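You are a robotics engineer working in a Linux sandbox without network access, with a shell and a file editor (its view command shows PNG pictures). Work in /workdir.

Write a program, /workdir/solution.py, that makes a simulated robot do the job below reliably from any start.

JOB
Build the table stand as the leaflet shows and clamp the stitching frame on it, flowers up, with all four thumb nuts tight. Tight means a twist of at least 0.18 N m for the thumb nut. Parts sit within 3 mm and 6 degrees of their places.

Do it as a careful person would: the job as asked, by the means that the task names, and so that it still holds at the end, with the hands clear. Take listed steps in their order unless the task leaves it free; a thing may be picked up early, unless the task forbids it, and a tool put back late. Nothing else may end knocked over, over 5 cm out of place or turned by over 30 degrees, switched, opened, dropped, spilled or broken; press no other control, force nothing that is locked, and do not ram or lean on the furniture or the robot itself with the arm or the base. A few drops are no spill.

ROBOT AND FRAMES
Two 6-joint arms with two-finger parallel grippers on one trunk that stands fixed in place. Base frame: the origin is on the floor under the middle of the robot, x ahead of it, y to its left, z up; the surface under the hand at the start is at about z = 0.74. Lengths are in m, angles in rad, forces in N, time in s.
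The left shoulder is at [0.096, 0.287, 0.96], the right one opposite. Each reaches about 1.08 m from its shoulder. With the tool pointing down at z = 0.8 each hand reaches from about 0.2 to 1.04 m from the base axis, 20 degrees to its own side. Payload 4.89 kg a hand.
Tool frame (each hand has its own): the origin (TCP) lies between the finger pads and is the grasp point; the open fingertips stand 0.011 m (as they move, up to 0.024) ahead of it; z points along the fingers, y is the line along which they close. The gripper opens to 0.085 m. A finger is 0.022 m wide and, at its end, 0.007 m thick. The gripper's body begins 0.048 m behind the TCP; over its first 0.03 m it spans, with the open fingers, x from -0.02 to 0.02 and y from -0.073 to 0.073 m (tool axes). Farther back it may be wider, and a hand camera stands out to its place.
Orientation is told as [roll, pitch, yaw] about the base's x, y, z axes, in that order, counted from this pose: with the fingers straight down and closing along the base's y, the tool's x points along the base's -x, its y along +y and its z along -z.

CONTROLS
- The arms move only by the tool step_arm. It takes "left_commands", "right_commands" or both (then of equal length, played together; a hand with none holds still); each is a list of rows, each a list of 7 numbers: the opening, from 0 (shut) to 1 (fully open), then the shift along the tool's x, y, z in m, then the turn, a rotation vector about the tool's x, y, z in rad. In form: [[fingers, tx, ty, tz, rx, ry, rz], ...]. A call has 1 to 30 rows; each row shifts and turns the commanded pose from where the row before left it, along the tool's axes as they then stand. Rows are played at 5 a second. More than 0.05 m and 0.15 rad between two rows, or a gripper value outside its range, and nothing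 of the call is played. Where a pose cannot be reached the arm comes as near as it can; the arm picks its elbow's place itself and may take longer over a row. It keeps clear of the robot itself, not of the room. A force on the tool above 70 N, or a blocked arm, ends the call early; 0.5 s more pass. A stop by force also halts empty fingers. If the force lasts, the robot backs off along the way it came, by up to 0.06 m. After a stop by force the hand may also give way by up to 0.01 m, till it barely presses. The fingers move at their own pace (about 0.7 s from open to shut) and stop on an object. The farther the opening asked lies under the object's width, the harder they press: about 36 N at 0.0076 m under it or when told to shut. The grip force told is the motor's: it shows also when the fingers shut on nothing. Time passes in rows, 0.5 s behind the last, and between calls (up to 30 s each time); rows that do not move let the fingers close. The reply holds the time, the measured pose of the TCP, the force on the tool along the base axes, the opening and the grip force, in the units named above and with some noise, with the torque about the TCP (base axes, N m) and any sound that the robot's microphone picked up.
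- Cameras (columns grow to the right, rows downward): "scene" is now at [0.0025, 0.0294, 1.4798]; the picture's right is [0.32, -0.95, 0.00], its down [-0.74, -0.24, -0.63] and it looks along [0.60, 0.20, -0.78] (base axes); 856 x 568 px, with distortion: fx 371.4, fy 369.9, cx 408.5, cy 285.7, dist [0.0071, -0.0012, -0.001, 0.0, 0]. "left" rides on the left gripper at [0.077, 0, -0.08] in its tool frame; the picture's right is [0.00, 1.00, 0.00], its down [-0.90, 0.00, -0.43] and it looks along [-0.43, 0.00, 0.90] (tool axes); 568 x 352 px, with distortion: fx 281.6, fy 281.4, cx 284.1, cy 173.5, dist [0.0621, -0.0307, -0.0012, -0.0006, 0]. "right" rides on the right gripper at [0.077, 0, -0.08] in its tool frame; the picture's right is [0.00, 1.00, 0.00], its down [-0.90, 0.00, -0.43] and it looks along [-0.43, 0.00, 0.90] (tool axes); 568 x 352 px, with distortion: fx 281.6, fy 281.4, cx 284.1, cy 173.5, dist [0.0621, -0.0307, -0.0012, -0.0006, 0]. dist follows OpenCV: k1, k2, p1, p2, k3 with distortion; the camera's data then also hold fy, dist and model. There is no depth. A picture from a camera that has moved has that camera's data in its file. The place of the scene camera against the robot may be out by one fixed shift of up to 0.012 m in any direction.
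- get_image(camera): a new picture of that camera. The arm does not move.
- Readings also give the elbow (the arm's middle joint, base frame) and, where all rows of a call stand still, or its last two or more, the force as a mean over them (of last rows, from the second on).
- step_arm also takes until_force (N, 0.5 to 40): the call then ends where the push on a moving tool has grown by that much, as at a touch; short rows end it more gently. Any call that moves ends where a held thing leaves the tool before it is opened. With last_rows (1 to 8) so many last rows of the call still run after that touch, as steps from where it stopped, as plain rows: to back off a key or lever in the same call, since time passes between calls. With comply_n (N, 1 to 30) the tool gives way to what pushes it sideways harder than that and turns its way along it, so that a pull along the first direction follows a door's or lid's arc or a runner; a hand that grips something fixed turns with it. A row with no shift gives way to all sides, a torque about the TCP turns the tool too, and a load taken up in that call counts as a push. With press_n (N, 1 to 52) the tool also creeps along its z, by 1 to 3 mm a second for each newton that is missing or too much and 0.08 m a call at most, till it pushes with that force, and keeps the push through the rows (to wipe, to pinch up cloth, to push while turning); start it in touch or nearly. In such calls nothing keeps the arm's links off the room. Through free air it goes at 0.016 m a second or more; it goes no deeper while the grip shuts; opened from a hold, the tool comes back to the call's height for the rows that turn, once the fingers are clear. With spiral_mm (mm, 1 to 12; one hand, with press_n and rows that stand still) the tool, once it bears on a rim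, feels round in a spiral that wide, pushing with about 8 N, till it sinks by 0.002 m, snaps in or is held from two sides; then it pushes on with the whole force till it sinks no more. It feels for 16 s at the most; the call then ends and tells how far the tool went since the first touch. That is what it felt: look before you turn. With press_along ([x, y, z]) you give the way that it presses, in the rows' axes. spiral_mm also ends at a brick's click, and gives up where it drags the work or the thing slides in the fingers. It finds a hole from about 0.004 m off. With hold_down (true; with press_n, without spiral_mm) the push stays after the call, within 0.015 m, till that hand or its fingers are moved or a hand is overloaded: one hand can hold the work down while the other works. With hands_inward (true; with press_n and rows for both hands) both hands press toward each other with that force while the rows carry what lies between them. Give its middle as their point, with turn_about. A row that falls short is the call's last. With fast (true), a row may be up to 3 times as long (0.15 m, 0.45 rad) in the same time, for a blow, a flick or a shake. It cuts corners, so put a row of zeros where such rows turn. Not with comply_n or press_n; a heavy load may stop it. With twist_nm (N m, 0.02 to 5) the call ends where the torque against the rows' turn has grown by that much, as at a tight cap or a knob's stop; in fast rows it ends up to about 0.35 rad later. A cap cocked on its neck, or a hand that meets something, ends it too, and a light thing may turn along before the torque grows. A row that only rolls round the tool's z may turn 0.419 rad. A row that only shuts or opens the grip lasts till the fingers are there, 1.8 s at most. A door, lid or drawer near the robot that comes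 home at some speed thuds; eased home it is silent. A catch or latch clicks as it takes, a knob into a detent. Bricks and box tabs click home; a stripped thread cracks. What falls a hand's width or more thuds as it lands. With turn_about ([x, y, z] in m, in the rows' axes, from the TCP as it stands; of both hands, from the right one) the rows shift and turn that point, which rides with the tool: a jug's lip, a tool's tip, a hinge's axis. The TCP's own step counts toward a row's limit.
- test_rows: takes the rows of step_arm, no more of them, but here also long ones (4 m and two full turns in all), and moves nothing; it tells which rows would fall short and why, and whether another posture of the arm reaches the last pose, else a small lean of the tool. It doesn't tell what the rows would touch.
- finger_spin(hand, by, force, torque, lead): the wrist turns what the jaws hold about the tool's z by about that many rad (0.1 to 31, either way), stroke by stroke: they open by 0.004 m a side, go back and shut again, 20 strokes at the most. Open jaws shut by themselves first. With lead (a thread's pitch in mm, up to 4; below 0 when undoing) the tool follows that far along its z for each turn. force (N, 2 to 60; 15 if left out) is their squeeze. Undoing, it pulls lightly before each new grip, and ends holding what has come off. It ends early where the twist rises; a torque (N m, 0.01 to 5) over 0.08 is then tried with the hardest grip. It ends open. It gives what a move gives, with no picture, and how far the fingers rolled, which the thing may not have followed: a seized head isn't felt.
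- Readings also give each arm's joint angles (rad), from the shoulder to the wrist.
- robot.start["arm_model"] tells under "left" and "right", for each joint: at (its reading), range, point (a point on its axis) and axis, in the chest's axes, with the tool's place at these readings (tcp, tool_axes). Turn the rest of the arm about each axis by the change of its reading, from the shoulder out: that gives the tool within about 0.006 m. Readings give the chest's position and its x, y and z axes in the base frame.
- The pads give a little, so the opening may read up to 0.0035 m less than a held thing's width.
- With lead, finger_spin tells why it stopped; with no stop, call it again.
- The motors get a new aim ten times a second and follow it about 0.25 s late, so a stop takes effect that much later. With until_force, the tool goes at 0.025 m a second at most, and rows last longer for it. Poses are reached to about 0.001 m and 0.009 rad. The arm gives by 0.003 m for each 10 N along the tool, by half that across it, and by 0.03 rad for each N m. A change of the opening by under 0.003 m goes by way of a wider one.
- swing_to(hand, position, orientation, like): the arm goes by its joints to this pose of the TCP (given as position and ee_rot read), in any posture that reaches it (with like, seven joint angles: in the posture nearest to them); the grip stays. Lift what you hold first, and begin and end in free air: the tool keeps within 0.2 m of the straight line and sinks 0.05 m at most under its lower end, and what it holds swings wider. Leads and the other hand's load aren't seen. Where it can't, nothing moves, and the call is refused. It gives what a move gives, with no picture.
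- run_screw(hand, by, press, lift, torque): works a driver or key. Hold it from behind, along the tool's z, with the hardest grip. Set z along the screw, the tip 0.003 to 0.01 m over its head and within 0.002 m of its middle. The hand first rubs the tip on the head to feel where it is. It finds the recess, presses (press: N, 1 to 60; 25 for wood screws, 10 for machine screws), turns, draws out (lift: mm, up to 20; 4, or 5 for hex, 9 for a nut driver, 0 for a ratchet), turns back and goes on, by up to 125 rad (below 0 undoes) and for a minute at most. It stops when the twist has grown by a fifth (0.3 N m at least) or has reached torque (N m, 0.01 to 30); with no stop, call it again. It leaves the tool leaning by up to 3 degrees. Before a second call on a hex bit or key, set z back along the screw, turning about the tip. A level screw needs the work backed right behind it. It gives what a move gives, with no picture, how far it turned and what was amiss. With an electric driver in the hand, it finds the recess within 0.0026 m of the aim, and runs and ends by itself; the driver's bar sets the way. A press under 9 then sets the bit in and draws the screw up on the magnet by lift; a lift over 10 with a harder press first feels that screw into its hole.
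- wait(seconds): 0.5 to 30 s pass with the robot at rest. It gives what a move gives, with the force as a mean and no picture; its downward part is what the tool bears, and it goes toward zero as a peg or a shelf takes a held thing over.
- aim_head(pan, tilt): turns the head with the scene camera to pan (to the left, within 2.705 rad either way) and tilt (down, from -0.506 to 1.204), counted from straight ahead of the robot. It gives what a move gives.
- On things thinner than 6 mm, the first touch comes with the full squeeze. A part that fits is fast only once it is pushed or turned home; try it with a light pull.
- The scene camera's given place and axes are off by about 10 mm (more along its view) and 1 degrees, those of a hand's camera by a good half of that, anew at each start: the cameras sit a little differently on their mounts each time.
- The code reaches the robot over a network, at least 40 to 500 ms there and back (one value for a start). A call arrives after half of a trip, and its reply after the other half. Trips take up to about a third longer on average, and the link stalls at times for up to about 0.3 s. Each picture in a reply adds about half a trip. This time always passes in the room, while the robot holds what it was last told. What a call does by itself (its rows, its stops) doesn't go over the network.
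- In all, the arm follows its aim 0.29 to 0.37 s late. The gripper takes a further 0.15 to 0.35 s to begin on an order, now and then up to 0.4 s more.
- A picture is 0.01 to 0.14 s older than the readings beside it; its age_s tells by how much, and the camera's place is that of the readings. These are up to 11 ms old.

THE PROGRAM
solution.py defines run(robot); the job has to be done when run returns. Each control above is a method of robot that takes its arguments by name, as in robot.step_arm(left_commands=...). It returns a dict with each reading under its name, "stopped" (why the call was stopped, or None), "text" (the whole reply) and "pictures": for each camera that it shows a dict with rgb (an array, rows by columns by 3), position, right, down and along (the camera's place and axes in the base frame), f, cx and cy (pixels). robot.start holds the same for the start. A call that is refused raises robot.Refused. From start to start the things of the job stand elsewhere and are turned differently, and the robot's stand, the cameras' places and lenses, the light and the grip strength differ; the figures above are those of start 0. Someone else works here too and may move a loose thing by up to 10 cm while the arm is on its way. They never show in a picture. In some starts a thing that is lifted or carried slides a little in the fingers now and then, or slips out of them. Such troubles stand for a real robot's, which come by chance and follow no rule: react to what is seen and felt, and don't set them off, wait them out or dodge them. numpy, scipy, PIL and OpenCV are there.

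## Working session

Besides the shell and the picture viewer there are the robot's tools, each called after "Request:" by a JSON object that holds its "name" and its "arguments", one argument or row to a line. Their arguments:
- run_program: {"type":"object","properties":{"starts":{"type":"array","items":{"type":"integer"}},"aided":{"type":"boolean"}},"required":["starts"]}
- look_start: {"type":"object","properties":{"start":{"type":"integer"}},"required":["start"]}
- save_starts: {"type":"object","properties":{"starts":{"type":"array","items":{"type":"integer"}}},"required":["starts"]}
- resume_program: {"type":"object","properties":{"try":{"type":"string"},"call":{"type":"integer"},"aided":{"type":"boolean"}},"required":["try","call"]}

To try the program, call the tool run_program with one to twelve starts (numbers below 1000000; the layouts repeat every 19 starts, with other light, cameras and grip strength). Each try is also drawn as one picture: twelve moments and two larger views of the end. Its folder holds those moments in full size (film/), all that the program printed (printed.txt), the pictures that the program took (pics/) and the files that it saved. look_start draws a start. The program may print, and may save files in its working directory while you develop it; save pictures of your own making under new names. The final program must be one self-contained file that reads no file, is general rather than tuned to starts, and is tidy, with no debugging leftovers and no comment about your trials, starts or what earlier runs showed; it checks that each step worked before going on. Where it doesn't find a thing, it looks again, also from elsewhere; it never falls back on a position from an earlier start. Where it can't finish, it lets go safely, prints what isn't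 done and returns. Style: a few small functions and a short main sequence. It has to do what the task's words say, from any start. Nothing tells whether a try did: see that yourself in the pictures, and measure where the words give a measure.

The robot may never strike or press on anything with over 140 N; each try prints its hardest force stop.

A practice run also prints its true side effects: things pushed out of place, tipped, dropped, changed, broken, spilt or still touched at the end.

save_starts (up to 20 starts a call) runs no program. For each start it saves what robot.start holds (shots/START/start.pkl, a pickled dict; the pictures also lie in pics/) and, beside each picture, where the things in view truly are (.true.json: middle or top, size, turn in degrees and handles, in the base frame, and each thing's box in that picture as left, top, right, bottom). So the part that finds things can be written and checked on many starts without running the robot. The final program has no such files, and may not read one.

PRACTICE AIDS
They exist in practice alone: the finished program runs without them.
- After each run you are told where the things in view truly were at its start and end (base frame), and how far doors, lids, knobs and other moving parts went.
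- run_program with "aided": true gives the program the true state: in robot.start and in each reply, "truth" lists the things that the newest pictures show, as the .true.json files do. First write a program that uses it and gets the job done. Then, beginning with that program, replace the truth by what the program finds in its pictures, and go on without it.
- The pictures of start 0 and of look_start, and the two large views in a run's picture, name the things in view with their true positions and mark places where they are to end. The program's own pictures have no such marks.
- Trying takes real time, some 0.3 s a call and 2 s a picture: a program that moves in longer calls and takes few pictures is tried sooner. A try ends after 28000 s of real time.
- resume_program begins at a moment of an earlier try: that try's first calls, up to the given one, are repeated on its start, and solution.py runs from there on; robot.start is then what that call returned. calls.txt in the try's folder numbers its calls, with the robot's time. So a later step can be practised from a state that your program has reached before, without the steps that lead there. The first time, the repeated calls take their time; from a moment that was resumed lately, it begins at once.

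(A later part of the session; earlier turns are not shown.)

```bash
cd /workdir && cat src/g_job.py
```

```text
# ---------------------------------------------------------------- measuring from close by

def measure(bench, part, view):
    """Correct a lying part's pose; True if it was about right. A card is seen edge on, which tells nothing along it."""
    spin = 0.2 * (part.kind not in ROUND or lean_of(part.T) > 0.2)
    score, T = bench.sight(part, [view], (0.004, 0.004, 0, 0, 0, spin))
    log('  seen', round(score, 2), pp(inv(part.T) @ T))
    dev_fit(part, T, bench.known(part))  # dev
    if score < 0.35:
        bench.lose(part)
        raise Setback(f'the {part.kind} is not where it was')
    before = part.T
    part.move_to(T @ pose((inv(T) @ before)[:3, 3] * (part.kind == 'card', 0, 0)))
    return sits(part, before)


def measure_in_hand(arm, view, jolted=False):
    """Correct where the held part sits in the fingers; False if it is not seen there. It is taken to have slid,
    or to have turned as well, only where that fits clearly better. The slide of the frame or of a tall part is felt.
    A tall part hangs plumb unless it was jolted; a leg that is held by its stud may have turned round that."""
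    held, fits = arm.carried(view.tool), []
    roll, yaw = 0.04 if held.kind == 'frame' else 0.002, 0.1 if arm.width < 0.6 * arm.gripped else 0.003
    felt, may_turn = held.kind in (*TALL, 'frame'), jolted or held.kind not in TALL
    for slide, pitch in [(0, 0), (0, 0.05)][:1 + may_turn] if felt else [(0, 0), (0.003, 0), (0.003, 0.05)]:
        changes = itertools.product((0, 1.5 * slide, 3 * slide), (0, -3 * pitch, 3 * pitch))
        starts = [shifted(view.tool, -UP * down) @ pose(turn=(0, turn, 0)) @ arm.load.T for down, turn in set(changes)]
        fits.append(best_fit(held, starts, [view], (0.002, 0.0002, slide, roll, pitch, yaw), (), view.tool))
    trust, sideways = 1.02 if jolted else 1.09, [norm((T @ inv(arm.load.T) - view.tool)[:2, 3]) for _, T in fits]
    score, T = fits[np.argmax([score / trust ** k / (1 + (sideways[k] / 0.005) ** 4) for k, (score, _) in enumerate(fits)])]
    log('  in hand', round(score, 2), pp(inv(view.tool) @ T @ inv(arm.load.T)), 'of', *[round(s, 2) for s, _ in fits])
    dev_fit(held, T, [])  # dev
    if score > 0.35 and held.kind != 'card':
        arm.load.move_to(inv(view.tool) @ T)
        if held.kind in TIPS:
            measure_tip(arm, view)
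    return score > 0.35


def measure_tip(arm, view):
    """Correct the held part's swing in the fingers by its lower end alone, if that shows."""
    tip, lever = Thing(arm.load.kind, view.tool @ arm.load.T, TIPS[arm.load.kind]), norm(arm.load.T[:3, 3])
    starts = [view.tool @ pose(turn=(0, swing / lever, 0)) @ arm.load.T for swing in np.linspace(-0.005, 0.005, 9)]
    score, T = best_fit(tip, starts, [view], (0, 0, 0, 0.0003 / lever, 0.002 / lever, 0), (), view.tool, (2, 2, 2))
    log('  tip', round(score, 2), len(view.shown(tip, ())), (inv(view.tool) @ T - arm.load.T)[:3, 3] * 1000)
    dev_fit(tip, T, [])  # dev
    if score > 0.5:
        arm.load.move_to(inv(view.tool) @ T)


def measure_pivot(arm):
    """Correct how the held side bar has turned between the finger pads, as it does with one end on a stud; gives the angle."""
    view = arm.look()
    held, pads = arm.carried(view.tool), view.tool @ pose(UP * (fingertip(arm.width) - 0.005))
    starts = [pads @ pose(turn=(0, turn, 0)) @ inv(pads) @ held.T for turn in (0, -0.06, 0.06)]
    score, T = best_fit(held, starts, [view], (0.0003, 0, 0.001, 0, 0.05, 0), (), pads, (6, 4, 3, 2, 2))
    log('    pivot', round(score, 2), pp(inv(pads) @ T @ inv(held.T) @ pads, 2))
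    if score < 0.35:
        raise Setback('the side bar is not seen in the hand')
    arm.load.move_to(inv(view.tool) @ T)
    return norm(turn_of(inv(held.T) @ T))


def measure_stand(bench, views, hiding=()):
    """Correct the stand's pose; False if it is not where it was."""
    others = [*bench.known(bench.board), *hiding]
    stand = fit(bench.whole(bench.board), views, (0.001, 0.001, 0, 0, 0, 0.005), others, (6, 4, 3, 2, 2))
    score = likeness(stand, views, others)
    log('  stand', round(score, 2), [len(view.shown(stand, others)) for view in views], pp(inv(bench.board.T) @ stand.T, 2))
    if score > 0.33:
        bench.shift(bench.board, stand.T)
    else:
        bench.lose(bench.board)
    return score > 0.33


def measure_seat(bench, views, held, seat):
    """The seat's pose in the room, by the edges of just those parts that take the held one."""
    kind, goal = PARTS[held.kind].base, Thing(held.kind, bench.board.T @ seat)
    bases = [thing for thing in bench.known() if thing.kind == kind and thing.is_near(goal, 0.005)]
    base = Thing(kind, bench.board.T, joined([(thing.shape, inv(bench.board.T) @ thing.T) for thing in bases], 0.003))
    others = [thing for thing in bench.known() if thing not in bases] + [held]
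    fit(base, views, (0.0003, 0.0003, 0, 0, 0, 0.02 if kind == 'chart post' else 0.001), others, (3, 2, 2))
    log('  seat', round(likeness(base, views, others), 2), [len(view.shown(base, others)) for view in views], pp(inv(goal.T) @ base.T @ seat, 2))
    return base.T @ seat


def is_seen_sitting(bench, part, views):
    """Whether the pictures show the part at the pose that it is believed to have."""
    spin = 0.1 * (part.kind not in ROUND)
    flat, free = (0.002, 0.002, 0, 0, 0, spin), (0.002, 0.002, 0.003, 0.05, 0.05, spin)
    fits = [bench.sight(part, views, spread) for spread in (flat, free)]
    score, T = fits[int(part.kind == 'frame' or fits[1][0] > 1.3 * fits[0][0])]
    log('  placed', part.kind, round(score, 2), pp(inv(part.T) @ T), 'of', *[round(s, 2) for s, _ in fits])
    dev_fit(part, T, bench.known(part))  # dev
    return score > 0.4 and sits(Thing(part.kind, T), part.T)


# ---------------------------------------------------------------- feeling a part into its seat

TIGHT, TWIST = 0.19, 0.27


def feel_slide(arm, T, depth):
    """Touch the rim beside the opening with the load; gives how far that has slid down in the fingers."""
    rim = shifted(T, UP * depth + 0.004 * T[:3, 1])
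    arm.move(shifted(rim, UP * 0.06))
    force = arm.force
    arm.play([shifted(rim, UP * z / 1000) for z in (*range(56, 12, -4), *range(12, -11, -2), -10, -10)], until_force=3)
    slide = arm.tool[2, 3] - 0.0003 * (arm.force - force)[2] - rim[2, 3] if arm.stopped else 0
    log('    slide', round(slide * 1000, 1), arm.force - force, bool(arm.stopped), arm.time)
    arm.play([shifted(arm.aim, UP * 0.004)])
    return slide


def peck(arm, T, depth, tries):
    """Dip the load into its opening, where that was seen and round about; gives the tool's end pose once it goes in."""
    lever = norm(arm.load.T[:3, 3])
    across, along = (0.0005 + 0.0015 * lever) * T[:3, 1], (0.0005 + 0.004 * lever) * np.cross(T[:3, 1], UP)
    force, steps = (3, [*range(-2, 6), 5.5, 5.5]) if arm.load.kind == 'card' else (25, [-1, 1, 3.3, 5.5, 5.5])
    for k in range(tries):
        here = shifted(T, np.sqrt(k) * (along * np.cos(2.4 * k) + across * np.sin(2.4 * k)))
        arm.move(shifted(here, UP * (depth + 0.003)), step=0.02)
        here = shifted(here, (here - arm.tool)[:3, :3] @ arm.load.T[:3, 3] * (1, 1, 0))
        goal, torque = T @ arm.load.T, arm.torque
        arm.play([shifted(here, UP * (depth - z / 1000)) for z in steps], until_force=force)
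        sunk = T[2, 3] + depth - arm.tool[2, 3]
        cocked = arm.load.kind == 'side bar' and (measure_pivot(arm) > 0.022 or norm(arm.torque - torque) > 0.13)
        log('    peck', k, pp(pose(-T[:3, 3]) @ arm.tool @ inv(T) @ pose(T[:3, 3]), 2), 'F', arm.force, 'M', arm.torque - torque, arm.time)
        if sunk > 0.0033 and not cocked:
            return here
        T = shifted(goal @ inv(arm.load.T), UP * max(0, -sunk - 0.001))
    arm.play([shifted(arm.aim, UP * (arm.tool - arm.aim)[2, 3])])


def spiral(arm, T, depth):
    """Feel round on the rim for the opening; gives the tool's end pose if the load sinks in."""
    arm.move(shifted(T, UP * (max(depth, arm.tool[2, 3] - T[2, 3]) + 0.0015)), step=0.01)
    arm.play([arm.aim] * 2, press_n=9, spiral_mm=4, press_along=(-arm.aim[2, :3]).tolist())
    arm.take_up()
    log('    spiral', pp(pose(-T[:3, 3]) @ arm.tool @ inv(T) @ pose(T[:3, 3]), 2), arm.force, arm.time, tail(arm.reply))
    if arm.tool[2, 3] < T[2, 3] + depth - 0.003:
        return shifted(arm.aim, UP * (T - arm.aim)[2, 3])


def lower(arm, T, depth):
    """Lower the load till it sits with the tool at T; False if it sticks much higher up, or if nothing bears it."""
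    end, deeper = shifted(T, -0.002 * UP), shifted(T, -0.009 * UP)
    for force in (8, 18):
        arm.play(arm.between(arm.aim, end, 0.003) + [end] * 2, until_force=force)
        log('    lower', pp(pose(-T[:3, 3]) @ arm.tool @ inv(T) @ pose(T[:3, 3]), 2), arm.force, arm.torque, arm.time, bool(arm.stopped))
        if arm.tool[2, 3] < T[2, 3] + 0.002:
            break
    borne = arm.stopped or arm.force[2] > 2.5 or not arm.play(arm.between(arm.aim, deeper, 0.0015) + [deeper] * 2, until_force=3)
    log('    borne', bool(borne), (arm.tool - T)[2, 3] * 1000)
    return bool(borne) and arm.tool[2, 3] < T[2, 3] + 0.4 * depth


def find_opening(arm, T, depth):
    """The tool's end pose once the load has entered its seat, or None. A long load would only cock in a spiral."""
    if arm.load.kind in WIDE + TALL:
        return peck(arm, T, depth, 9)
    end = peck(arm, T, depth, 6)
    return spiral(arm, T, depth) if end is None else end


def insert(arm, T, depth):
    """Bring the load into a seat of this depth, with the tool to end at about T; False if it does not go in."""
    end = find_opening(arm, T, depth)
    return end is not None and lower(arm, end, depth)


def rock_in(arm, T, depth):
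    """Dip one corner of the card into the slot, slide it to the slot's end, and only then lower the other corner."""
    corners = [T @ arm.load.T @ mm(x=45 * side, yaw=90 - 90 * side) for side in BOTH]
    dips = [(corner @ pose(turn=(0, 0.17, 0)) @ inv(corner) @ T, corner[:3, 0]) for corner in corners]
    tilted, along = max(dips, key=lambda dip: arm.spare(dip[0]))
    end = find_opening(arm, shifted(tilted, -0.004 * along), depth)
    if end is None:
        return False
    aside = np.cross(UP, along) * (np.cross(UP, along) @ (end - tilted)[:3, 3])
    way = [shifted(S, aside + 0.002 * along + UP * (depth - 0.0055)) for S in (tilted, T)]
    arm.play(arm.between(arm.aim, way[0], 0.002) + arm.between(*way, 0.002), until_force=8)
    log('    rocked', arm.force, arm.torque)
    return lower(arm, shifted(T, aside), depth)


def slide_in(arm, T, depth):
    """Set the frame down askew, the corner at the hand first and well inside. Draw that end to its fence and
    lower the other end; then draw the gripped rail to the end blocks and lower the other rail."""
    sides = np.sign(inv(arm.load.T)[:2, 3])
    corner = T @ arm.load.T @ mm(*sides * (130, 75))

    def askew(x, y, z, pitch, roll):
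        return corner @ mm(*sides * (x, y), z) @ pose(turn=(-roll * sides[1], pitch * sides[0], 0)) @ inv(corner) @ T

    def follow(*stops):
        ways = [arm.between(*ends, 0.002, 0.01) + [ends[1]] for ends in itertools.pairwise([arm.aim, *stops])]
        return arm.play(sum(ways, []), until_force=15)

    arm.move(askew(-3, -2.5, 14, 0.035, 0.03), step=0.02)
    if not (follow(*(askew(x, -2.5, 2, 0.035, 0.03) for x in (-3, 2.5, 0.8)), end := askew(0.8, -2.5, 2, 0, 0.03))
            and lower(arm, shifted(end, -0.002 * UP), 2 * depth)):
        return False
    z = 1000 * (arm.tool - end)[2, 3] + 2
    return (follow(*(askew(0.8, y, z + 1.2, 0, 0.03) for y in (-2.5, 2.2, 0.7)), askew(0.8, 0.7, z + 1.2, 0, 0))
            and lower(arm, askew(0.8, 0.7, z, 0, 0), depth))


def spin(arm):
    """Run a loose nut two and a half turns down; False if it stops before that."""
    arm.call('finger_spin', hand=arm.side, by=15.5, force=15, torque=TWIST, lead=1)
    arm.take_up()
    arm.opening = float(arm.width)
    log('    spin', pp(arm.tool), arm.force, arm.width, arm.time, tail(arm.reply))
    if 'nothing' in (arm.stopped or ''):
        raise Setback('the thumb nut has left the fingers')
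    return not arm.stopped


def start_thread(arm, T, depth):
    """Set the nut on the stud and run it down to just over the clamp; False if no stud is felt."""
    arm.move(shifted(T, UP * (depth + 0.003)), step=0.01)
    force = arm.force
    arm.play([shifted(T, UP * (depth - z / 1000)) for z in (0, 2, 3.5, 3.5, 3.5)])
    log('    on stud', (arm.tool - T)[:3, 3] * 1000, arm.force - force)
    if (arm.tool - arm.aim)[2, 3] + 0.0003 * (arm.force - force)[2] < 0.0014:
        return False
    arm.play([shifted(T, UP * (depth - 0.002))] * 2)
    if spin(arm):
        arm.move(shifted(T, UP * 0.003))
        spin(arm)
    return True


# ---------------------------------------------------------------- picking and putting

def reach_for(bench, part, move):
    """Look at the part from close by and bring the open fingers round it; gives the tool's pose there."""
    arm = bench.use(move.arm)
    arm.opening = move.opening
    bench.go(backed(part.T @ move.hold, 0.075))
    if part.on is bench.board:
        if not measure_stand(bench, [arm.look()]):
            raise Setback('the stand is not where it was')
    elif not measure(bench, part, arm.look()):
        arm.move(backed(part.T @ move.hold, 0.075))
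        measure(bench, part, arm.look())
    T = part.T @ move.hold
    arm.move(backed(T, 0.05), T, until_force=8)
    return T


def grip(part, move):
    move.arm.grip(0)
    log('  gripped', round(float(move.arm.width) * 1000, 1), 'of', move.width * 1000, move.arm.force, move.arm.time, move.arm.reply.get(move.arm.side + '_finger_force'))
    if not max(move.width - 0.004, 0.0007) < move.arm.width < move.width + 0.003:
        raise Setback(f'the {part.kind} is not in the grip')


def lift(bench):
    """Raise the load a little, and take it out from under anything that stands over it."""
    arm, things = bench.arm, bench.known()
    arm.move(shifted(arm.aim, UP * 0.03), step=0.011)
    for by, heading in itertools.product((0, 0.03, 0.06), np.arange(8) * np.pi / 4):
        aside = shifted(arm.aim, by * level(heading))
        way = np.array(arm.between(arm.aim, aside, 0.01) + arm.between(aside, shifted(aside, UP * 0.1), 0.01))
        if arm.keeps_off(way, things, 0.001):
            log('   lift aside', by, heading) if by else 0  # dev
            return by and arm.move(aside, step=0.02)


def pick(bench, part, move):
    """Grip the part and lift it off."""
    arm, T = move.arm, reach_for(bench, part, move)
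    miss = pose((inv(T) @ arm.tool)[:3, 3] * (1, 0, 1), turn_of(inv(T) @ arm.tool) * (0, 1, 0))
    bench.lose(part)
    grip(part, move)
    bench.found(part, part.T)
    bench.held, arm.load, arm.gripped = part, Thing(part.kind, inv(move.hold @ miss)), float(arm.width)
    lift(bench)


def draw_back(arm, opening):
    arm.grip(opening)
    arm.move(backed(arm.aim, 0.025), backed(arm.aim, 0.085), step=0.03)


def let_go(bench, T, on=None):
    """Leave the held part at this pose and draw back."""
    arm, part = bench.arm, bench.held
    part.move_to(T)
    arm.load, bench.held, part.on = None, None, on
    draw_back(arm, max(arm.gripped + 0.008, float(arm.width)))


def line_up(bench, seat, depth, jolted):
    """Hold the part over its seat and measure both, anew if the stand has moved or the part has slid;
    gives the tool's end pose. If the camera will look past the seat there, it is shown the seat beforehand."""
    arm = bench.arm
    for attempt in range(4):
        before, goal = arm.load.T, bench.board.T @ seat
        over = shifted(goal @ inv(before), UP * (depth + 0.06))
        views = bench.circle(arm, goal[:3, 3]) if lean_of(over @ MOUNT) > 1 else []
        bench.go(over)
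        views.append(view := arm.look())
        if not measure_stand(bench, views, [arm.carried(view.tool)]):
            bench.look_again()
            continue
        if not measure_in_hand(arm, view, jolted) and (attempt or arm.load.kind not in TALL):
            raise Setback(f'the {arm.load.kind} is not seen in the hand')
        T = dev_offset(measure_seat(bench, views, arm.carried(view.tool), seat)) @ inv(arm.load.T)
        slide = feel_slide(arm, T, depth) if arm.load.kind in TALL else 0
        if abs(slide) < 0.003:
            return shifted(T, UP * slide)
        arm.load.move_to(inv(T) @ shifted(T @ before, -slide * UP))
    raise Setback(f'the {arm.load.kind} cannot be lined up')


def put(bench, seat):
    """Fit the held part into its seat on the stand, and see that it sits there."""
    arm, part = bench.arm, bench.held
    depth = PARTS[part.kind].depth / 1000
    feel = {'frame': slide_in, 'thumb nut': start_thread, 'card': rock_in}.get(part.kind, insert)
    if not any(feel(arm, line_up(bench, seat, depth, attempt > 0), depth) for attempt in range(4)):
        raise Setback(f'the {part.kind} does not go in')
    let_go(bench, shifted(bench.board.T @ seat, UP * 0.002 * (part.kind == 'thumb nut')), bench.board)
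    if not is_seen_sitting(bench, part, bench.circle(arm, part.middle) if part.kind == 'card' else [arm.look()]):
        bench.lose(part)
        raise Setback(f'the {part.kind} does not sit in its place')


def set_down(bench, goal):
    """Put the held part on the table, or back into its rack. One that touches down early has slid in the fingers."""
    arm = bench.arm
    for attempt in range(3):
        bench.go(shifted(goal @ inv(arm.load.T), UP * 0.08))
        measure_in_hand(arm, arm.look(), attempt > 0)
        T = goal @ inv(arm.load.T)
        if not arm.play(arm.between(arm.aim, shifted(T, UP * 0.02), 0.005), until_force=5):
            arm.load.move_to(inv(shifted(T, UP * (arm.tool - T)[2, 3])) @ goal)
        elif insert(arm, T, 0.012):
            break
    let_go(bench, goal)


def free_hand(arm):
    """Lift what the hand holds, or else open it and draw it back."""
    if arm.load:
        arm.move(shifted(arm.aim, UP * 0.045), step=0.01)
    else:
        draw_back(arm, min(max(arm.opening, float(arm.width) + 0.008), 0.085))


def recover(bench):
    """After a setback: free the hand, look at the place again, and put back what is still held."""
    arm = bench.arm
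    arm.settle()
    arm.troubles.append(arm.tool)
    if bench.held and not arm.holds_on():
        bench.lose(bench.held)
        arm.load = bench.held = None
    with contextlib.suppress(Setback):
        free_hand(arm)
    bench.look_again()
    dev_truth(bench); dev_save(bench, '')  # dev
    if bench.held:
        set_down(bench, bench.held.T)


# ---------------------------------------------------------------- the job

def nudge(bench, part):
    """Push a part that cannot be gripped as it lies to where it has more room."""
    if push := Planner(bench.arms, bench.known(part)).push(part, bench.spots):
        arm, T, way = push
        log('nudge', arm.side, pp(part.T), pp(T), way * 1000)
        bench.use(arm).opening = 0
        bench.go(backed(T, 0.05))
        arm.move(T, until_force=4)
        arm.play(arm.between(T, shifted(T, way), 0.004), until_force=4)
    bench.lose(part)


def choose(bench, kind, place):
    """The part of this kind that is easiest to move, its move, and whether that ends at the place or on the table.
    One that lies in the way at the place comes first. If none can be gripped, one is nudged."""
    goals = alike(kind, bench.board.T @ place)
    parts = [thing for thing in bench.known() if thing.kind == kind and thing.on is not bench.board]
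    parts = [part for part in parts if part.gap_to(Thing(kind, goals[0])) < 0.005] or parts
    parts = [part for part in parts if part is DEV.get('last')] or parts  # dev
    planners = {part: Planner(bench.arms, bench.known(part)) for part in parts}
    moves = [(-move.cost, part, move) for part in parts if (move := planners[part].move(kind, part.T, goals))]
    if kind in DEV.get('nudge', []): DEV['nudge'].remove(kind); nudge(bench, parts[0]); raise Setback('dev nudge')  # dev
    if moves:
        return *best(moves)[1:], True
    for cramped, part in itertools.product((False, True), parts):
        if move := planners[part].relay(part, goals, bench.spots, bench.board.T[2, 3], cramped):
            return part, move, False
    for part in parts[:1]:
        nudge(bench, part)
    raise Setback(f'no {kind} can be taken')


def mount(bench, kind, place):
    """Take a part of this kind to this place of the stand, by way of the table if it needs another grip."""
    for _ in range(5):
        if part := bench.mounted(kind, place):
            return part
        part, move, direct = choose(bench, kind, place)
        seat = inv(bench.board.T) @ move.goal
        log(kind, pp(place, 0), direct, round(move.cost, 2), move.arm.side, pp(part.T), pp(inv(move.hold)), round(move.opening, 3), '' if direct else pp(move.goal))
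        pick(bench, part, move)
        dev_drop(bench, seat); dev_fake(bench)  # dev
        if direct:
            put(bench, seat)
            continue
        set_down(bench, move.goal)
        if not is_seen_sitting(bench, part, [move.arm.look()]):
            bench.lose(part)
            bench.look_again()
    raise Setback(f'no grip takes the {kind} to its place')


def visit(bench, part):
    """Bring the open fingers round a part that is on the stand; gives the move and the tool's pose."""
    move = Planner(bench.arms, bench.known(part)).move(part.kind, part.T, part.T[None])
    if not move:
        raise Setback(f'the {part.kind} on the stand cannot be reached')
    log('visit', part.kind, round(move.cost, 2), move.arm.side)
    return move, reach_for(bench, part, move)


def square_up(bench, clamp):
    """Straighten a loose clamp on its stud by gripping it once."""
    move, _ = visit(bench, clamp)
    grip(clamp, move)
    draw_back(move.arm, move.width + 0.008)


def twist(nut, move, T, torque):
    """Turn the nut by up to half a turn with the hardest grip; True if it resists with this torque."""
    arm = move.arm
    arm.move(T @ pose(turn=UP * (arm.posture(T)[1] - 1.5)))
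    grip(nut, move)
    before = arm.tool  # dev
    arm.play([arm.aim @ pose(turn=UP * angle) for angle in np.linspace(0.1, 3, 30)], twist_nm=torque)
    resists = 'torque grew' in (arm.stopped or '')
    log('TW', torque, resists, 'by %.2f' % turn_of(inv(before) @ arm.tool)[2], arm.force, arm.torque[2])
    arm.grip(move.width + 0.01)
    return resists


def tighten(bench, nut, place):
    """Turn a nut that is on its stud down till it is tight, then a little more if the grip is strong enough."""
    nut.move_to(bench.board.T @ place @ mm(z=1))
    move, T = visit(bench, nut)
    bench.lose(nut)
    if not any(twist(nut, move, T, TIGHT) for _ in range(8)):
        raise Setback('the nut does not get tight')
    twist(nut, move, T, TWIST)
    dev_twist(move.arm, T)  # dev
    bench.found(nut, bench.board.T @ place)
    nut.on = bench.board
    draw_back(move.arm, move.arm.opening)


def fasten(bench, kind, place):
    """Run a nut down this stud, straighten the clamp under it, and make it tight."""
    nut = mount(bench, kind, place)
    if DEV.get('loose'): return  # dev
    square_up(bench, min((t for t in bench.known() if t.kind == 'toe clamp'), key=lambda t: norm(t.middle - nut.middle)))
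    tighten(bench, nut, place)


def build(bench, left):
    """Work through the steps, and strike each off once it is done."""
    if not dev_restore(bench):  # dev
        bench.get_to_know()
    dev_lay(bench)  # dev
    for kind, places in STEPS:
        step, bench.begun[kind] = fasten if kind == 'thumb nut' else mount, places
        for place in sorted(places, key=lambda T: -norm((bench.board.T @ T)[:3, 3] - bench.arms[0].foot)):
            if RESUME and bench.mounted(kind, place): left.remove(kind); continue  # dev
            if kind not in DEV.get('only', [kind]): continue  # dev
            dev_save(bench, kind)  # dev
            if kind in (STOP_AT, DEV.get('stop')): raise Setback('stop')  # dev
            if DEV.get('go_on'): dev_go_on(bench, lambda: keep_trying(lambda: step(bench, kind, place), lambda: recover(bench), 4), kind); continue  # dev
            keep_trying(lambda: step(bench, kind, place), lambda: recover(bench), 8)
            dev_again(bench, kind, place)  # dev
            left.remove(kind)
    dev_save(bench, kind)  # dev
    dev_end(bench)  # dev


def inspect(bench):
    """The parts that pictures from all sides do not show in their places, not even from close by."""
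    def in_doubt(part, views):
        near = bench.shows(part, views)
        return near and not any(is_seen_sitting(bench, part, [view]) for view in near)

    views = bench.circle(bench.arms[0], bench.board.middle + 0.07 * UP)
    bench.shift(bench.board, bench.sight(bench.board, views)[1])
    parts = [part for part in bench.known() if part.on is bench.board and in_doubt(part, views)]
    return [part.kind for part in parts if in_doubt(part, bench.circle(bench.arms[0], part.middle))]


def withdraw(bench):
    """Put back what is held, and take both hands clear."""
    with contextlib.suppress(Setback):
        bench.arm.settle()
        free_hand(bench.arm)
        if bench.held:
            set_down(bench, bench.held.T)
    with contextlib.suppress(Setback):
        bench.use(None)


def run(robot):
    robot = dev_start(robot)  # dev
    bench = Bench(robot)
    left = [kind for kind, places in STEPS for _ in places]
    try:
        build(bench, left)
        left = inspect(bench)
    except Setback as setback:
        print('stopped:', setback)
    withdraw(bench)
    print('not done: ' + ', '.join(left) if left else 'the stand is built and the frame is clamped')
```

```bash
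cd /workdir && cat src/d_arm.py; cat src/a_log.py; ls runs/033_start1019; ls runs/033_start1019/pics | wc -l; ls -d runs/*start12 runs/*start50 runs/*start107 runs/*start202 runs/*start316 runs/*start411 runs/*start506 runs/*start601 runs/*start715 2>/dev/null
```

```text
# ---------------------------------------------------------------- arms

class Setback(Exception):
    """A step did not work."""


class Arm:
    """One arm: its readings, the pose last asked of it, and what it holds."""

    def __init__(self, robot, side):
        self.robot, self.side, self.sign = robot, side, 1 if side == 'left' else -1
        self.foot = np.add(robot.start['chest position'], robot.start['arm_model'][side]['point'][0])
        self.bias = robot.start[f'{side}_position'] - (camera_pose(robot.start['pictures'][side]) @ inv(MOUNT))[:3, 3]
        self.note(robot.start)
        self.aim, self.doubt, self.opening, self.parked = self.tool, 0.25, 0.085, False
        self.load, self.gripped, self.troubles, self.surroundings = None, 0, [], []
        self.camera = Camera(robot.start['pictures'][side])
        self.park = pose((0.36, self.sign * 0.66, 1.08)) @ DOWN

    def note(self, reply):
        place, turn, self.force, self.torque, self.width = (
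            np.array(reply[f'{self.side}_{key}']) for key in ('position', 'ee_rot', 'force', 'ft_torque', 'gripper_width'))
        self.tool, self.stopped = pose(place - self.bias, Rotation.from_euler('xyz', turn).as_rotvec()) @ DOWN, reply['stopped']
        self.time, self.reply = reply['time_s'], reply  # dev

    def call(self, control, **arguments):
        try:
            self.note(getattr(self.robot, control)(**arguments))
        except self.robot.Refused as refusal:
            raise Setback(f'{control} was refused: {refusal}') from None

    def posture(self, T):
        """For tool poses: the room to spare within the arm's reach and off the robot's base and other shoulder,
        the wrist's roll, the arm's heading, and its joints from the hand to the elbow."""
        x, z = T[..., :3, 0], T[..., :3, 2]
        wrist = T[..., :3, 3] - 0.242 * z - self.foot
        skew = np.arcsin(0.134 / np.maximum(norm(wrist[..., :2], axis=-1), 0.14))
        heading = np.arctan2(wrist[..., 1], wrist[..., 0]) + self.sign * skew
        left = level(heading + np.pi / 2)
        out = unit(cross(z, left))
        knee = wrist - 0.1 * out
        end = knee + self.sign * 0.134 * left
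        far = norm(end, axis=-1)
        bend = np.arccos(np.clip((0.425 ** 2 + far ** 2 - 0.392 ** 2) / (2 * 0.425 * far), -1, 1))[..., None]
        elbow = 0.425 * unit(np.cos(bend) * end + np.sin(bend) * cross(end, left))
        joints = np.stack([wrist + 0.07 * z, wrist - 0.02 * z, knee - 0.02 * out, end, elbow], -2) + self.foot
        ahead, aside, high = np.moveaxis(joints[..., :4, :], -1, 0)
        clear = np.minimum(np.maximum(ahead - 0.27, high - 0.86), np.maximum(ahead - 0.31, self.sign * aside + 0.18)).min(-1)
        spare = np.min([0.817 - far, far - 0.2, 0.275 - 0.3 * abs(self.sign * (z * left).sum(-1) + 0.08), clear], 0)
        return spare, np.arctan2(-(x * cross(out, z)).sum(-1), -(x * out).sum(-1)), heading, joints

    def spare(self, T):
        spare, roll = self.posture(T)[:2]
        return np.minimum(spare, 0.5 * (3.0 - abs(roll)))

    def between(self, start, end, step=0.048, turn=0.13):
        """Poses from start to end on a straight line, with the wrist never rolling through its limit."""
        ends = []
        for T in (start, end):
            axis = np.cross(-UP, T[:3, 2])
            lean = unit(axis) * np.arctan2(norm(axis), -T[2, 2])
            about = sum(self.posture(T)[1:3])
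            ends.append(np.r_[T[:3, 3], lean[:2], about + wrap(turn_of(pose(turn=-lean) @ T @ DOWN)[2] - about)])
        way = ends[1] - ends[0]
        count = int(max(norm(way[:3]) / step, (norm(way[3:5]) + abs(way[5])) / turn)) + 1
        return [pose(c[:3], (*c[3:5], 0)) @ pose(turn=UP * c[5]) @ DOWN for c in np.linspace(*ends, count + 1)[1:]]

    def play(self, poses, **options):
        """Send the tool through these poses; False if the move was stopped."""
        for k in range(0, len(poses), 30):
            rows = []
            for T in poses[k:k + 30]:
                step, self.aim = inv(self.aim) @ T, T
                rows.append(np.round([self.opening / 0.085, *step[:3, 3], *turn_of(step)], 7).tolist())
            self.call('step_arm', **{f'{self.side}_commands': rows}, **options)
            dev_trace(self, poses[k:k + 30], options)  # dev
            if self.stopped:
                log('   stopped', self.stopped[:100], self.force, pp(self.tool), self.width)
                self.take_up()
                if self.load and not self.holds_on():
                    raise Setback(f'the {self.load.kind} slipped out')
                if 'blocked' in self.stopped:
                    raise Setback(f'the {self.side} arm is blocked')
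                return False
            if norm((self.tool - self.aim)[:3, 3]) > 0.025 and 'press_n' not in options:
                self.take_up()
                raise Setback(f'the {self.side} arm fell short')
        return True

    def holds_on(self):
        return min(0.6 * self.gripped, 0.003) < self.width < self.gripped + 0.004

    def take_up(self):
        """After a stop or a move that the robot steered, the aim is where the tool is, less what the arm gives."""
        self.aim = shifted(self.tool, -0.00015 * (self.force + self.tool[:3, 2] * (self.tool[:3, 2] @ self.force)))
        self.doubt = 0.25

    def settle(self):
        self.call('wait', seconds=1)
        self.take_up()

    def move(self, *targets, step=0.048, **options):
        """Move through free air and come to rest. The longer the way, the more of the miss is taken into the aim."""
        poses = [self.aim]
        for target in targets:
            poses += self.between(poses[-1], target, step)
        self.doubt += 0.01 + (2 * norm(poses[-1][:3, 3] - poses[0][:3, 3])) ** 2
        if not self.play(poses[1:] + poses[-1:] * 2, **options):
            raise Setback(f'the {self.side} arm was stopped: {self.stopped}')
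        miss, share = inv(self.aim) @ self.tool, self.doubt / (self.doubt + 0.3)
        log('      miss', (self.tool - self.aim)[:3, 3] * 1000, np.degrees(turn_of(self.tool @ inv(self.aim))), round(share, 2), level=2)
        if norm(miss[:3, 3]) > 0.004 or norm(turn_of(miss)) > 0.012:
            self.take_up()
        else:
            self.aim, self.doubt = self.aim @ pose(miss[:3, 3] * share), self.doubt * (1 - share)

    def grip(self, opening):
        self.opening = opening
        self.play([self.aim])

    def look(self, masked=None):
        view = View(self.robot.get_image(camera=self.side)['pictures'][self.side], self.camera, float(self.width), masked)
        log('      mount', pp(inv(self.tool) @ view.tool, 2), level=2)
        dev_view(view, self.side)  # dev
        return view

    def looking(self, eye, target, heading=0.0):
        """The tool pose from which the camera looks at the target."""
        along = unit(np.subtract(target, eye))
        right = unit(np.cross(level(heading), along))
        T = pose(eye)
        T[:3, :3] = np.c_[right, np.cross(along, right), along]
        return T @ inv(MOUNT)

    def room(self, poses, openings, things, enough, least):
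        """How far hand and arm keep from the table and the things at these tool poses; no closer look below `least`."""
        joints = self.posture(poses)[3]
        links, gap, things = np.linspace(joints[:, :-1], joints[:, 1:], 7), enough, [*things, *self.surroundings]
        for points, radius in ((links[:, :, :2].reshape(-1, 3), 0.057), (links[:, :, 2:].reshape(-1, 3), 0.075)):
            gaps = [thing.gap_from(points, radius + enough) for thing in things]
            gap = min(gap, min([points[:, 2].min() - TABLE, *gaps]) - radius)
        for T, opening in zip(poses, openings):
            if gap < least:
                break
            hand = Thing('hand', T, gripper(round(opening * 1000)))
            gap = min(gap, hand.low[2] - TABLE + 0.001, *(hand.gap_to(thing, gap) for thing in things))
        return gap

    def carried(self, T):
        """What the hand holds, as it would stand at this tool pose."""
        return Thing(self.load.kind, T @ self.load.T)

    def keeps_off(self, poses, things, gap, slide=0):
        """Whether arm, hand and load keep this far from the things at these poses, also if the load slides down."""
        loads = (self.carried(shifted(T, -slide * UP)) for T in poses if self.load)
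        return (self.room(poses, itertools.repeat(max(self.width, self.opening)), things, gap + 0.001, gap) > gap
                and all(load.gap_to(thing, gap + 0.001) > gap for load in loads for thing in things))

    def is_free(self, poses, things):
        """Whether the arm can pass these poses, well above the table and clear of the things."""
        lowest = min([poses[:, 2, 3].min() - 0.03] + [self.carried(T).low[2] - 0.02 for T in poses if self.load])
        return (lowest > TABLE + 0.04 and self.posture(poses)[0].min() > min(self.posture(poses[0])[0], 0) - 0.005
                and self.keeps_off(poses, things, 0.012, 0.02))

    def leant(self, T):
        """The pose, with the fingers leant away from the shoulder as far as it takes to be within reach."""
        axis, place = unit(np.cross(T[:3, 3] - self.foot, UP)), pose(T[:3, 3])
        poses = (place @ pose(turn=axis * angle) @ inv(place) @ T for angle in np.arange(0, 0.6, 0.05))
        return next((S for S in poses if self.posture(S)[0] > 0.012), T)

    def travel(self, target, things):
        """Go up, across and down to the target, no higher than the things on the way ask for; if need be by a detour."""
        lowest = min(self.aim[2, 3], target[2, 3])
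        for detour, height in itertools.product(([], [pose((0.62, 0.2 * self.sign, 0)) @ DOWN]), np.arange(lowest, 1.25, 0.02)):
            stops = [self.leant(shifted(T, UP * (height - T[2, 3]))) if height > T[2, 3] else T
                     for T in (self.aim, *detour, target)]
            way = np.array(sum((self.between(*ends, 0.02, 0.15) for ends in itertools.pairwise(stops)), stops[:1]))
            if self.is_free(way, things):
                log('   travel', self.side, round(height, 3), 'spare', self.posture(way)[0].min().round(3), 'detour' * len(detour), level=2)
                return self.move(*(stops if height > lowest else stops[1:-1]), target)
        raise Setback(f'no free way for the {self.side} arm')
import os, pickle, time  # dev
np.set_printoptions(precision=2, suppress=True, linewidth=200)  # dev
LOG, CALLS, STOP_AT, RESUME = [], [0, 0], None, None  # dev
def log(*a, level=1):  # dev
    if LOG: print(*a, file=LOG[0], flush=True)  # dev
def pp(T, n=1): return np.r_[T[:3, 3] * 1000, np.degrees(Rotation.from_matrix(T[:3, :3]).as_euler('xyz'))].round(n).tolist()  # dev
def tail(r): return [l for l in r['text'].split('\n') if not l.startswith(('left_', 'right_', 'chest', 'head', 'time_s'))]  # dev
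class Counting:  # dev
    def __init__(s, robot): s.r, s.start, s.Refused = robot, robot.start, robot.Refused  # dev
    def __getattr__(s, name):  # dev
        def call(**k):  # dev
            r = getattr(s.r, name)(**k); CALLS[0] += 1  # dev
            if r.get('time_s', 0) > DEV.get('cap', 2600): raise RuntimeError('cap')  # dev
            if name != 'get_image' and (odd := [l for l in tail(r) if l.strip() and not l.startswith(('stopped', 'fingers rolled', 'strokes', 'hardest press', 'stops so')) and 'joints allow' not in l and 'went since' not in l]): log('   TEXT', name, odd)  # dev
            return r  # dev
        return call  # dev
def dev_start(robot):  # dev
    DEV.update(DEV.get(int(os.getcwd().split('start')[-1].split('_')[0]) if 'start' in os.getcwd() else -1, {}))  # dev
    LOG.append(open('log.txt', 'w')); os.makedirs('st', exist_ok=True); CALLS.append(time.time())  # dev
    if RESUME: robot.start = {**pickle.load(open(os.path.dirname(RESUME) + '/start.pkl', 'rb')), 'now': robot.start}  # dev
    pickle.dump({k: v for k, v in robot.start.items() if k != 'now'}, open('st/start.pkl', 'wb'))  # dev
    return Counting(robot)  # dev
def dev_save(b, tag):  # dev
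    log('==== call', CALLS[0], 'cpu', round(time.process_time()), 'real', round(time.time() - CALLS[2]))  # dev
    pickle.dump(TRACE, open('st/trace.pkl', 'wb'))  # dev
    pickle.dump(([(t.T, t.on and b.all.index(t.on), t in b.lost) for t in b.all], b.spots, [(a.aim, a.opening, a.parked, a.camera.fix, a.camera.tints) for a in b.arms], CALLS[0], b.arm.surroundings and b.arm.surroundings[0].T), open('st/%04d.pkl' % CALLS[0], 'wb'))  # dev
def dev_restore(b, path=None):  # dev
    if not (path or RESUME): return False  # dev
    things, b.spots, arms, CALLS[0], *edge = pickle.load(open(path or RESUME, 'rb')); b.lost = []  # dev
    for t, (T, on, lost, *seats) in zip(b.all, things): t.move_to(T); t.on = None if on is None else b.all[on]; b.lost += [t] * lost  # dev
    for a, s in zip(b.arms, arms):  # dev
        a.aim, a.opening, a.parked, a.camera.fix, a.camera.tints = s; a.surroundings = [Thing('s', T, SURROUNDINGS) for T in edge if len(T)]  # dev
        if 'left_position' in a.robot.start.get('now', {}): a.note(a.robot.start['now'])  # dev
    return True  # dev
TRACE, DEV = [], {}  # dev
def dev_offset(T): return shifted(T, DEV.get('offset', 0) / 1000 * level(np.random.rand() * 7))  # dev
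def dev_drop(b, seat):  # dev
    if DEV.get('drop', {}).get(b.held.kind) and (f := DEV['drop'][b.held.kind].pop(0)) >= 0:  # dev
        a = b.arm; end = shifted(b.board.T @ seat @ inv(a.load.T), UP * (PARTS[b.held.kind].depth / 1000 + .06))  # dev
        def part(*targets):  # dev
            poses = [a.aim]  # dev
            for t in targets: poses += a.between(poses[-1], t)  # dev
            k = int(len(poses) * f); poses = (poses + poses[-1:] * 5)[1:k + 5][:30]; rows = []  # dev
            for i, T in enumerate(poses): step, a.aim = inv(a.aim) @ T, T; rows.append(np.round([(a.gripped + .008) / .085 * (i >= k), *step[:3, 3], *turn_of(step)], 7).tolist())  # dev
            a.call('step_arm', **{a.side + '_commands': rows})  # dev
        a.move = part  # dev
        try: b.go(end)  # dev
        finally: del a.move  # dev
        DEV['last'] = b.held; log('DROP', b.held.kind, pp(a.tool)); a.grip(0); raise Setback('dev drop')  # dev
def dev_truth(b):  # dev
    for t in b.arm.robot.get_image(camera='scene').get('truth', []):  # dev
        if (d := min((norm(k.middle - t['centre']) for k in b.known() if k.kind.split()[-1] in t['name']), default=1)) > .005: log('TRUTH', round(d * 1000), t)  # dev
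def dev_fake(b):  # dev
    if b.held.kind in DEV.get('fake', {}): x, y, a = DEV['fake'].pop(b.held.kind); b.shift(b.board, b.board.T @ mm(x, y, 0, a)); log('FAKE')  # dev
def dev_step(arm, rows, tag='', **k):  # dev
    r = arm.robot.step_arm(**{arm.side + '_commands': rows}, **k); yaw = arm.reply[arm.side + '_ee_rot'][2]; arm.note(r)  # dev
    if tag: log('TW', tag, 'dyaw %.3f' % wrap(yaw - r[arm.side + '_ee_rot'][2]), 'M', arm.torque[2], 'F', arm.force, 'g', r[arm.side + '_finger_force'], 'w', arm.width, (r['stopped'] or '')[:50])  # dev
def dev_roll(g, a, n): return [[g / .085, 0, 0, 0, 0, 0, a]] * n  # dev
def dev_twist(arm, T):  # dev
    if not DEV.get('twist'): return  # dev
    arm.move(T @ pose(turn=UP * (arm.posture(T)[1] - 1))); o = arm.opening; dev_step(arm, dev_roll(0, 0, 1))  # dev
    for tw in (.15, .18, .21, .24, .27, .3, .34, .38):  # dev
        dev_step(arm, dev_roll(0, 0, 5)); m = arm.torque[2]; dev_step(arm, dev_roll(0, .02, 22), 'probe %.2f from %.2f' % (tw, m), twist_nm=tw)  # dev
        if not arm.stopped: break  # dev
    dev_step(arm, dev_roll(o, 0, 1)); arm.take_up()  # dev
def dev_end(b):  # dev
    for place in STEPS[6][1] * DEV.get('retorque', 0): tighten(b, b.mounted('thumb nut', place), place)  # dev
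def dev_trace(a, poses, options): TRACE.append((a.side, a.time, np.array(poses), options, a.tool, a.force, a.stopped))  # dev
FITS = []  # dev
def dev_fit(a, b, others): FITS.append((CALLS[1], a.kind, a.T, b, b, [(o.kind, o.T) for o in others])); LOG and pickle.dump(FITS, open('st/fits.pkl', 'wb'))  # dev
def dev_view(view, side):  # dev
    if LOG: CALLS[1] += 1; log('      pic', CALLS[1], 'call', CALLS[0]); pickle.dump(({**view.picture, 'side': side}, view.width), open('st/p%03d.pkl' % CALLS[1], 'wb'))  # dev
def dev_lay(b):  # dev
    for kind, rests in DEV.get('lay', []):  # dev
      try:  # dev
        part = min((t for t in b.known() if t.kind == kind), key=lambda t: abs(t.middle[0] - .55)); z = b.board.T[2, 3]  # dev
        for rest in rests:  # dev
            P = Planner(b.arms, b.known(part)); ms = []  # dev
            for spot in sorted(b.spots, key=lambda s: norm(s - part.middle[:2])):  # dev
                stops = [Thing(kind, pose((*spot, 0), UP * y) @ resting(kind, rest, z)) for y in np.arange(12) * np.pi / 6]; stops = [alike(kind, s.T) for s in stops if all(s.gap_to(t, .06) > .04 for t in P.things)]  # dev
                for s in stops:  # dev
                    if m := P.move(kind, part.T, s) or P.move(kind, part.T, s, True):  # dev
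                        nxt = rests[rests.index(rest) + 1:]  # dev
                        if not nxt or any(P.move(kind, m.goal, np.concatenate([alike(kind, pose((*spot, 0), UP * y) @ resting(kind, nxt[0], z)) for y in np.arange(12) * np.pi / 6]), c) for c in (False, True)): ms = [m]; break  # dev
                if ms: break  # dev
            if not ms: log('LAY none', kind, rest); break  # dev
            m = ms[0]; log('LAY', kind, rest, m.arm.side, pp(inv(m.hold)), pp(m.goal)); pick(b, part, m); set_down(b, m.goal); is_seen_sitting(b, part, [m.arm.look()])  # dev
        b.lose(part); b.look_again(); dev_truth(b); dev_save(b, '')  # dev
        def right():  # dev
            for _ in range(4):  # dev
                others = [t for t in b.known() if t.kind == kind and lean_of(t.T) < .1 and t.T[2, 2] > 0]  # dev
                part = next((t for t in b.known() if t.kind == kind and t not in others), None)  # dev
                if part is None: log('RIGHT done', [t.kind for t in b.lost]); dev_truth(b); return  # dev
                P = Planner(b.arms, b.known(part)); goals = alike(kind, b.board.T @ dict(STEPS)[kind][0])  # dev
                m = P.relay(part, goals, b.spots, z, False) or P.relay(part, goals, b.spots, z, True)  # dev
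                if not m: log('RIGHT none'); return  # dev
                log('RIGHT', kind, round(m.cost, 2), m.arm.side, pp(part.T), pp(inv(m.hold)), pp(m.goal)); pick(b, part, m); set_down(b, m.goal)  # dev
                if not is_seen_sitting(b, part, [m.arm.look()]): b.lose(part); b.look_again()  # dev
        if kind in ('thumb nut', 'toe clamp'): keep_trying(right, lambda: recover(b), 4)  # dev
      except Setback as e: log('LAY failed', e); recover(b)  # dev
def dev_go_on(b, act, kind):  # dev
    try: act()  # dev
    except Setback as e:  # dev
        log('FAILED', kind, e); print('FAILED', kind, e)  # dev
        if kind in ('leg', 'side bar', 'frame', 'toe clamp'): raise  # dev
        recover(b)  # dev
        for t in [t for t in b.all if t in b.lost and t.kind == kind]: b.all.remove(t); b.lost.remove(t)  # dev
    DEV['last'] = None  # dev
def dev_again(b, kind, place):  # dev
    for off in DEV.get('again', {}).get(kind, []):  # dev
        for t in b.arm.robot.get_image(camera='scene').get('truth', []):  # dev
            if kind in t['name']: log('TRUE', t['centre'], t['tilt'], t.get('foot_top_z'))  # dev
        if off is None: return  # dev
        DEV['offset'] = off; log('AGAIN', off); b.mounted(kind, place).on = None; keep_trying(lambda: mount(b, kind, place), lambda: recover(b), 3)  # dev
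calls.txt
film
film.png
pics
printed.txt
solution.py
314
runs/009_start12
runs/018_start50
runs/023_start107
runs/024_start202
runs/027_start411
runs/028_start506
runs/029_start601
runs/030_start715
```

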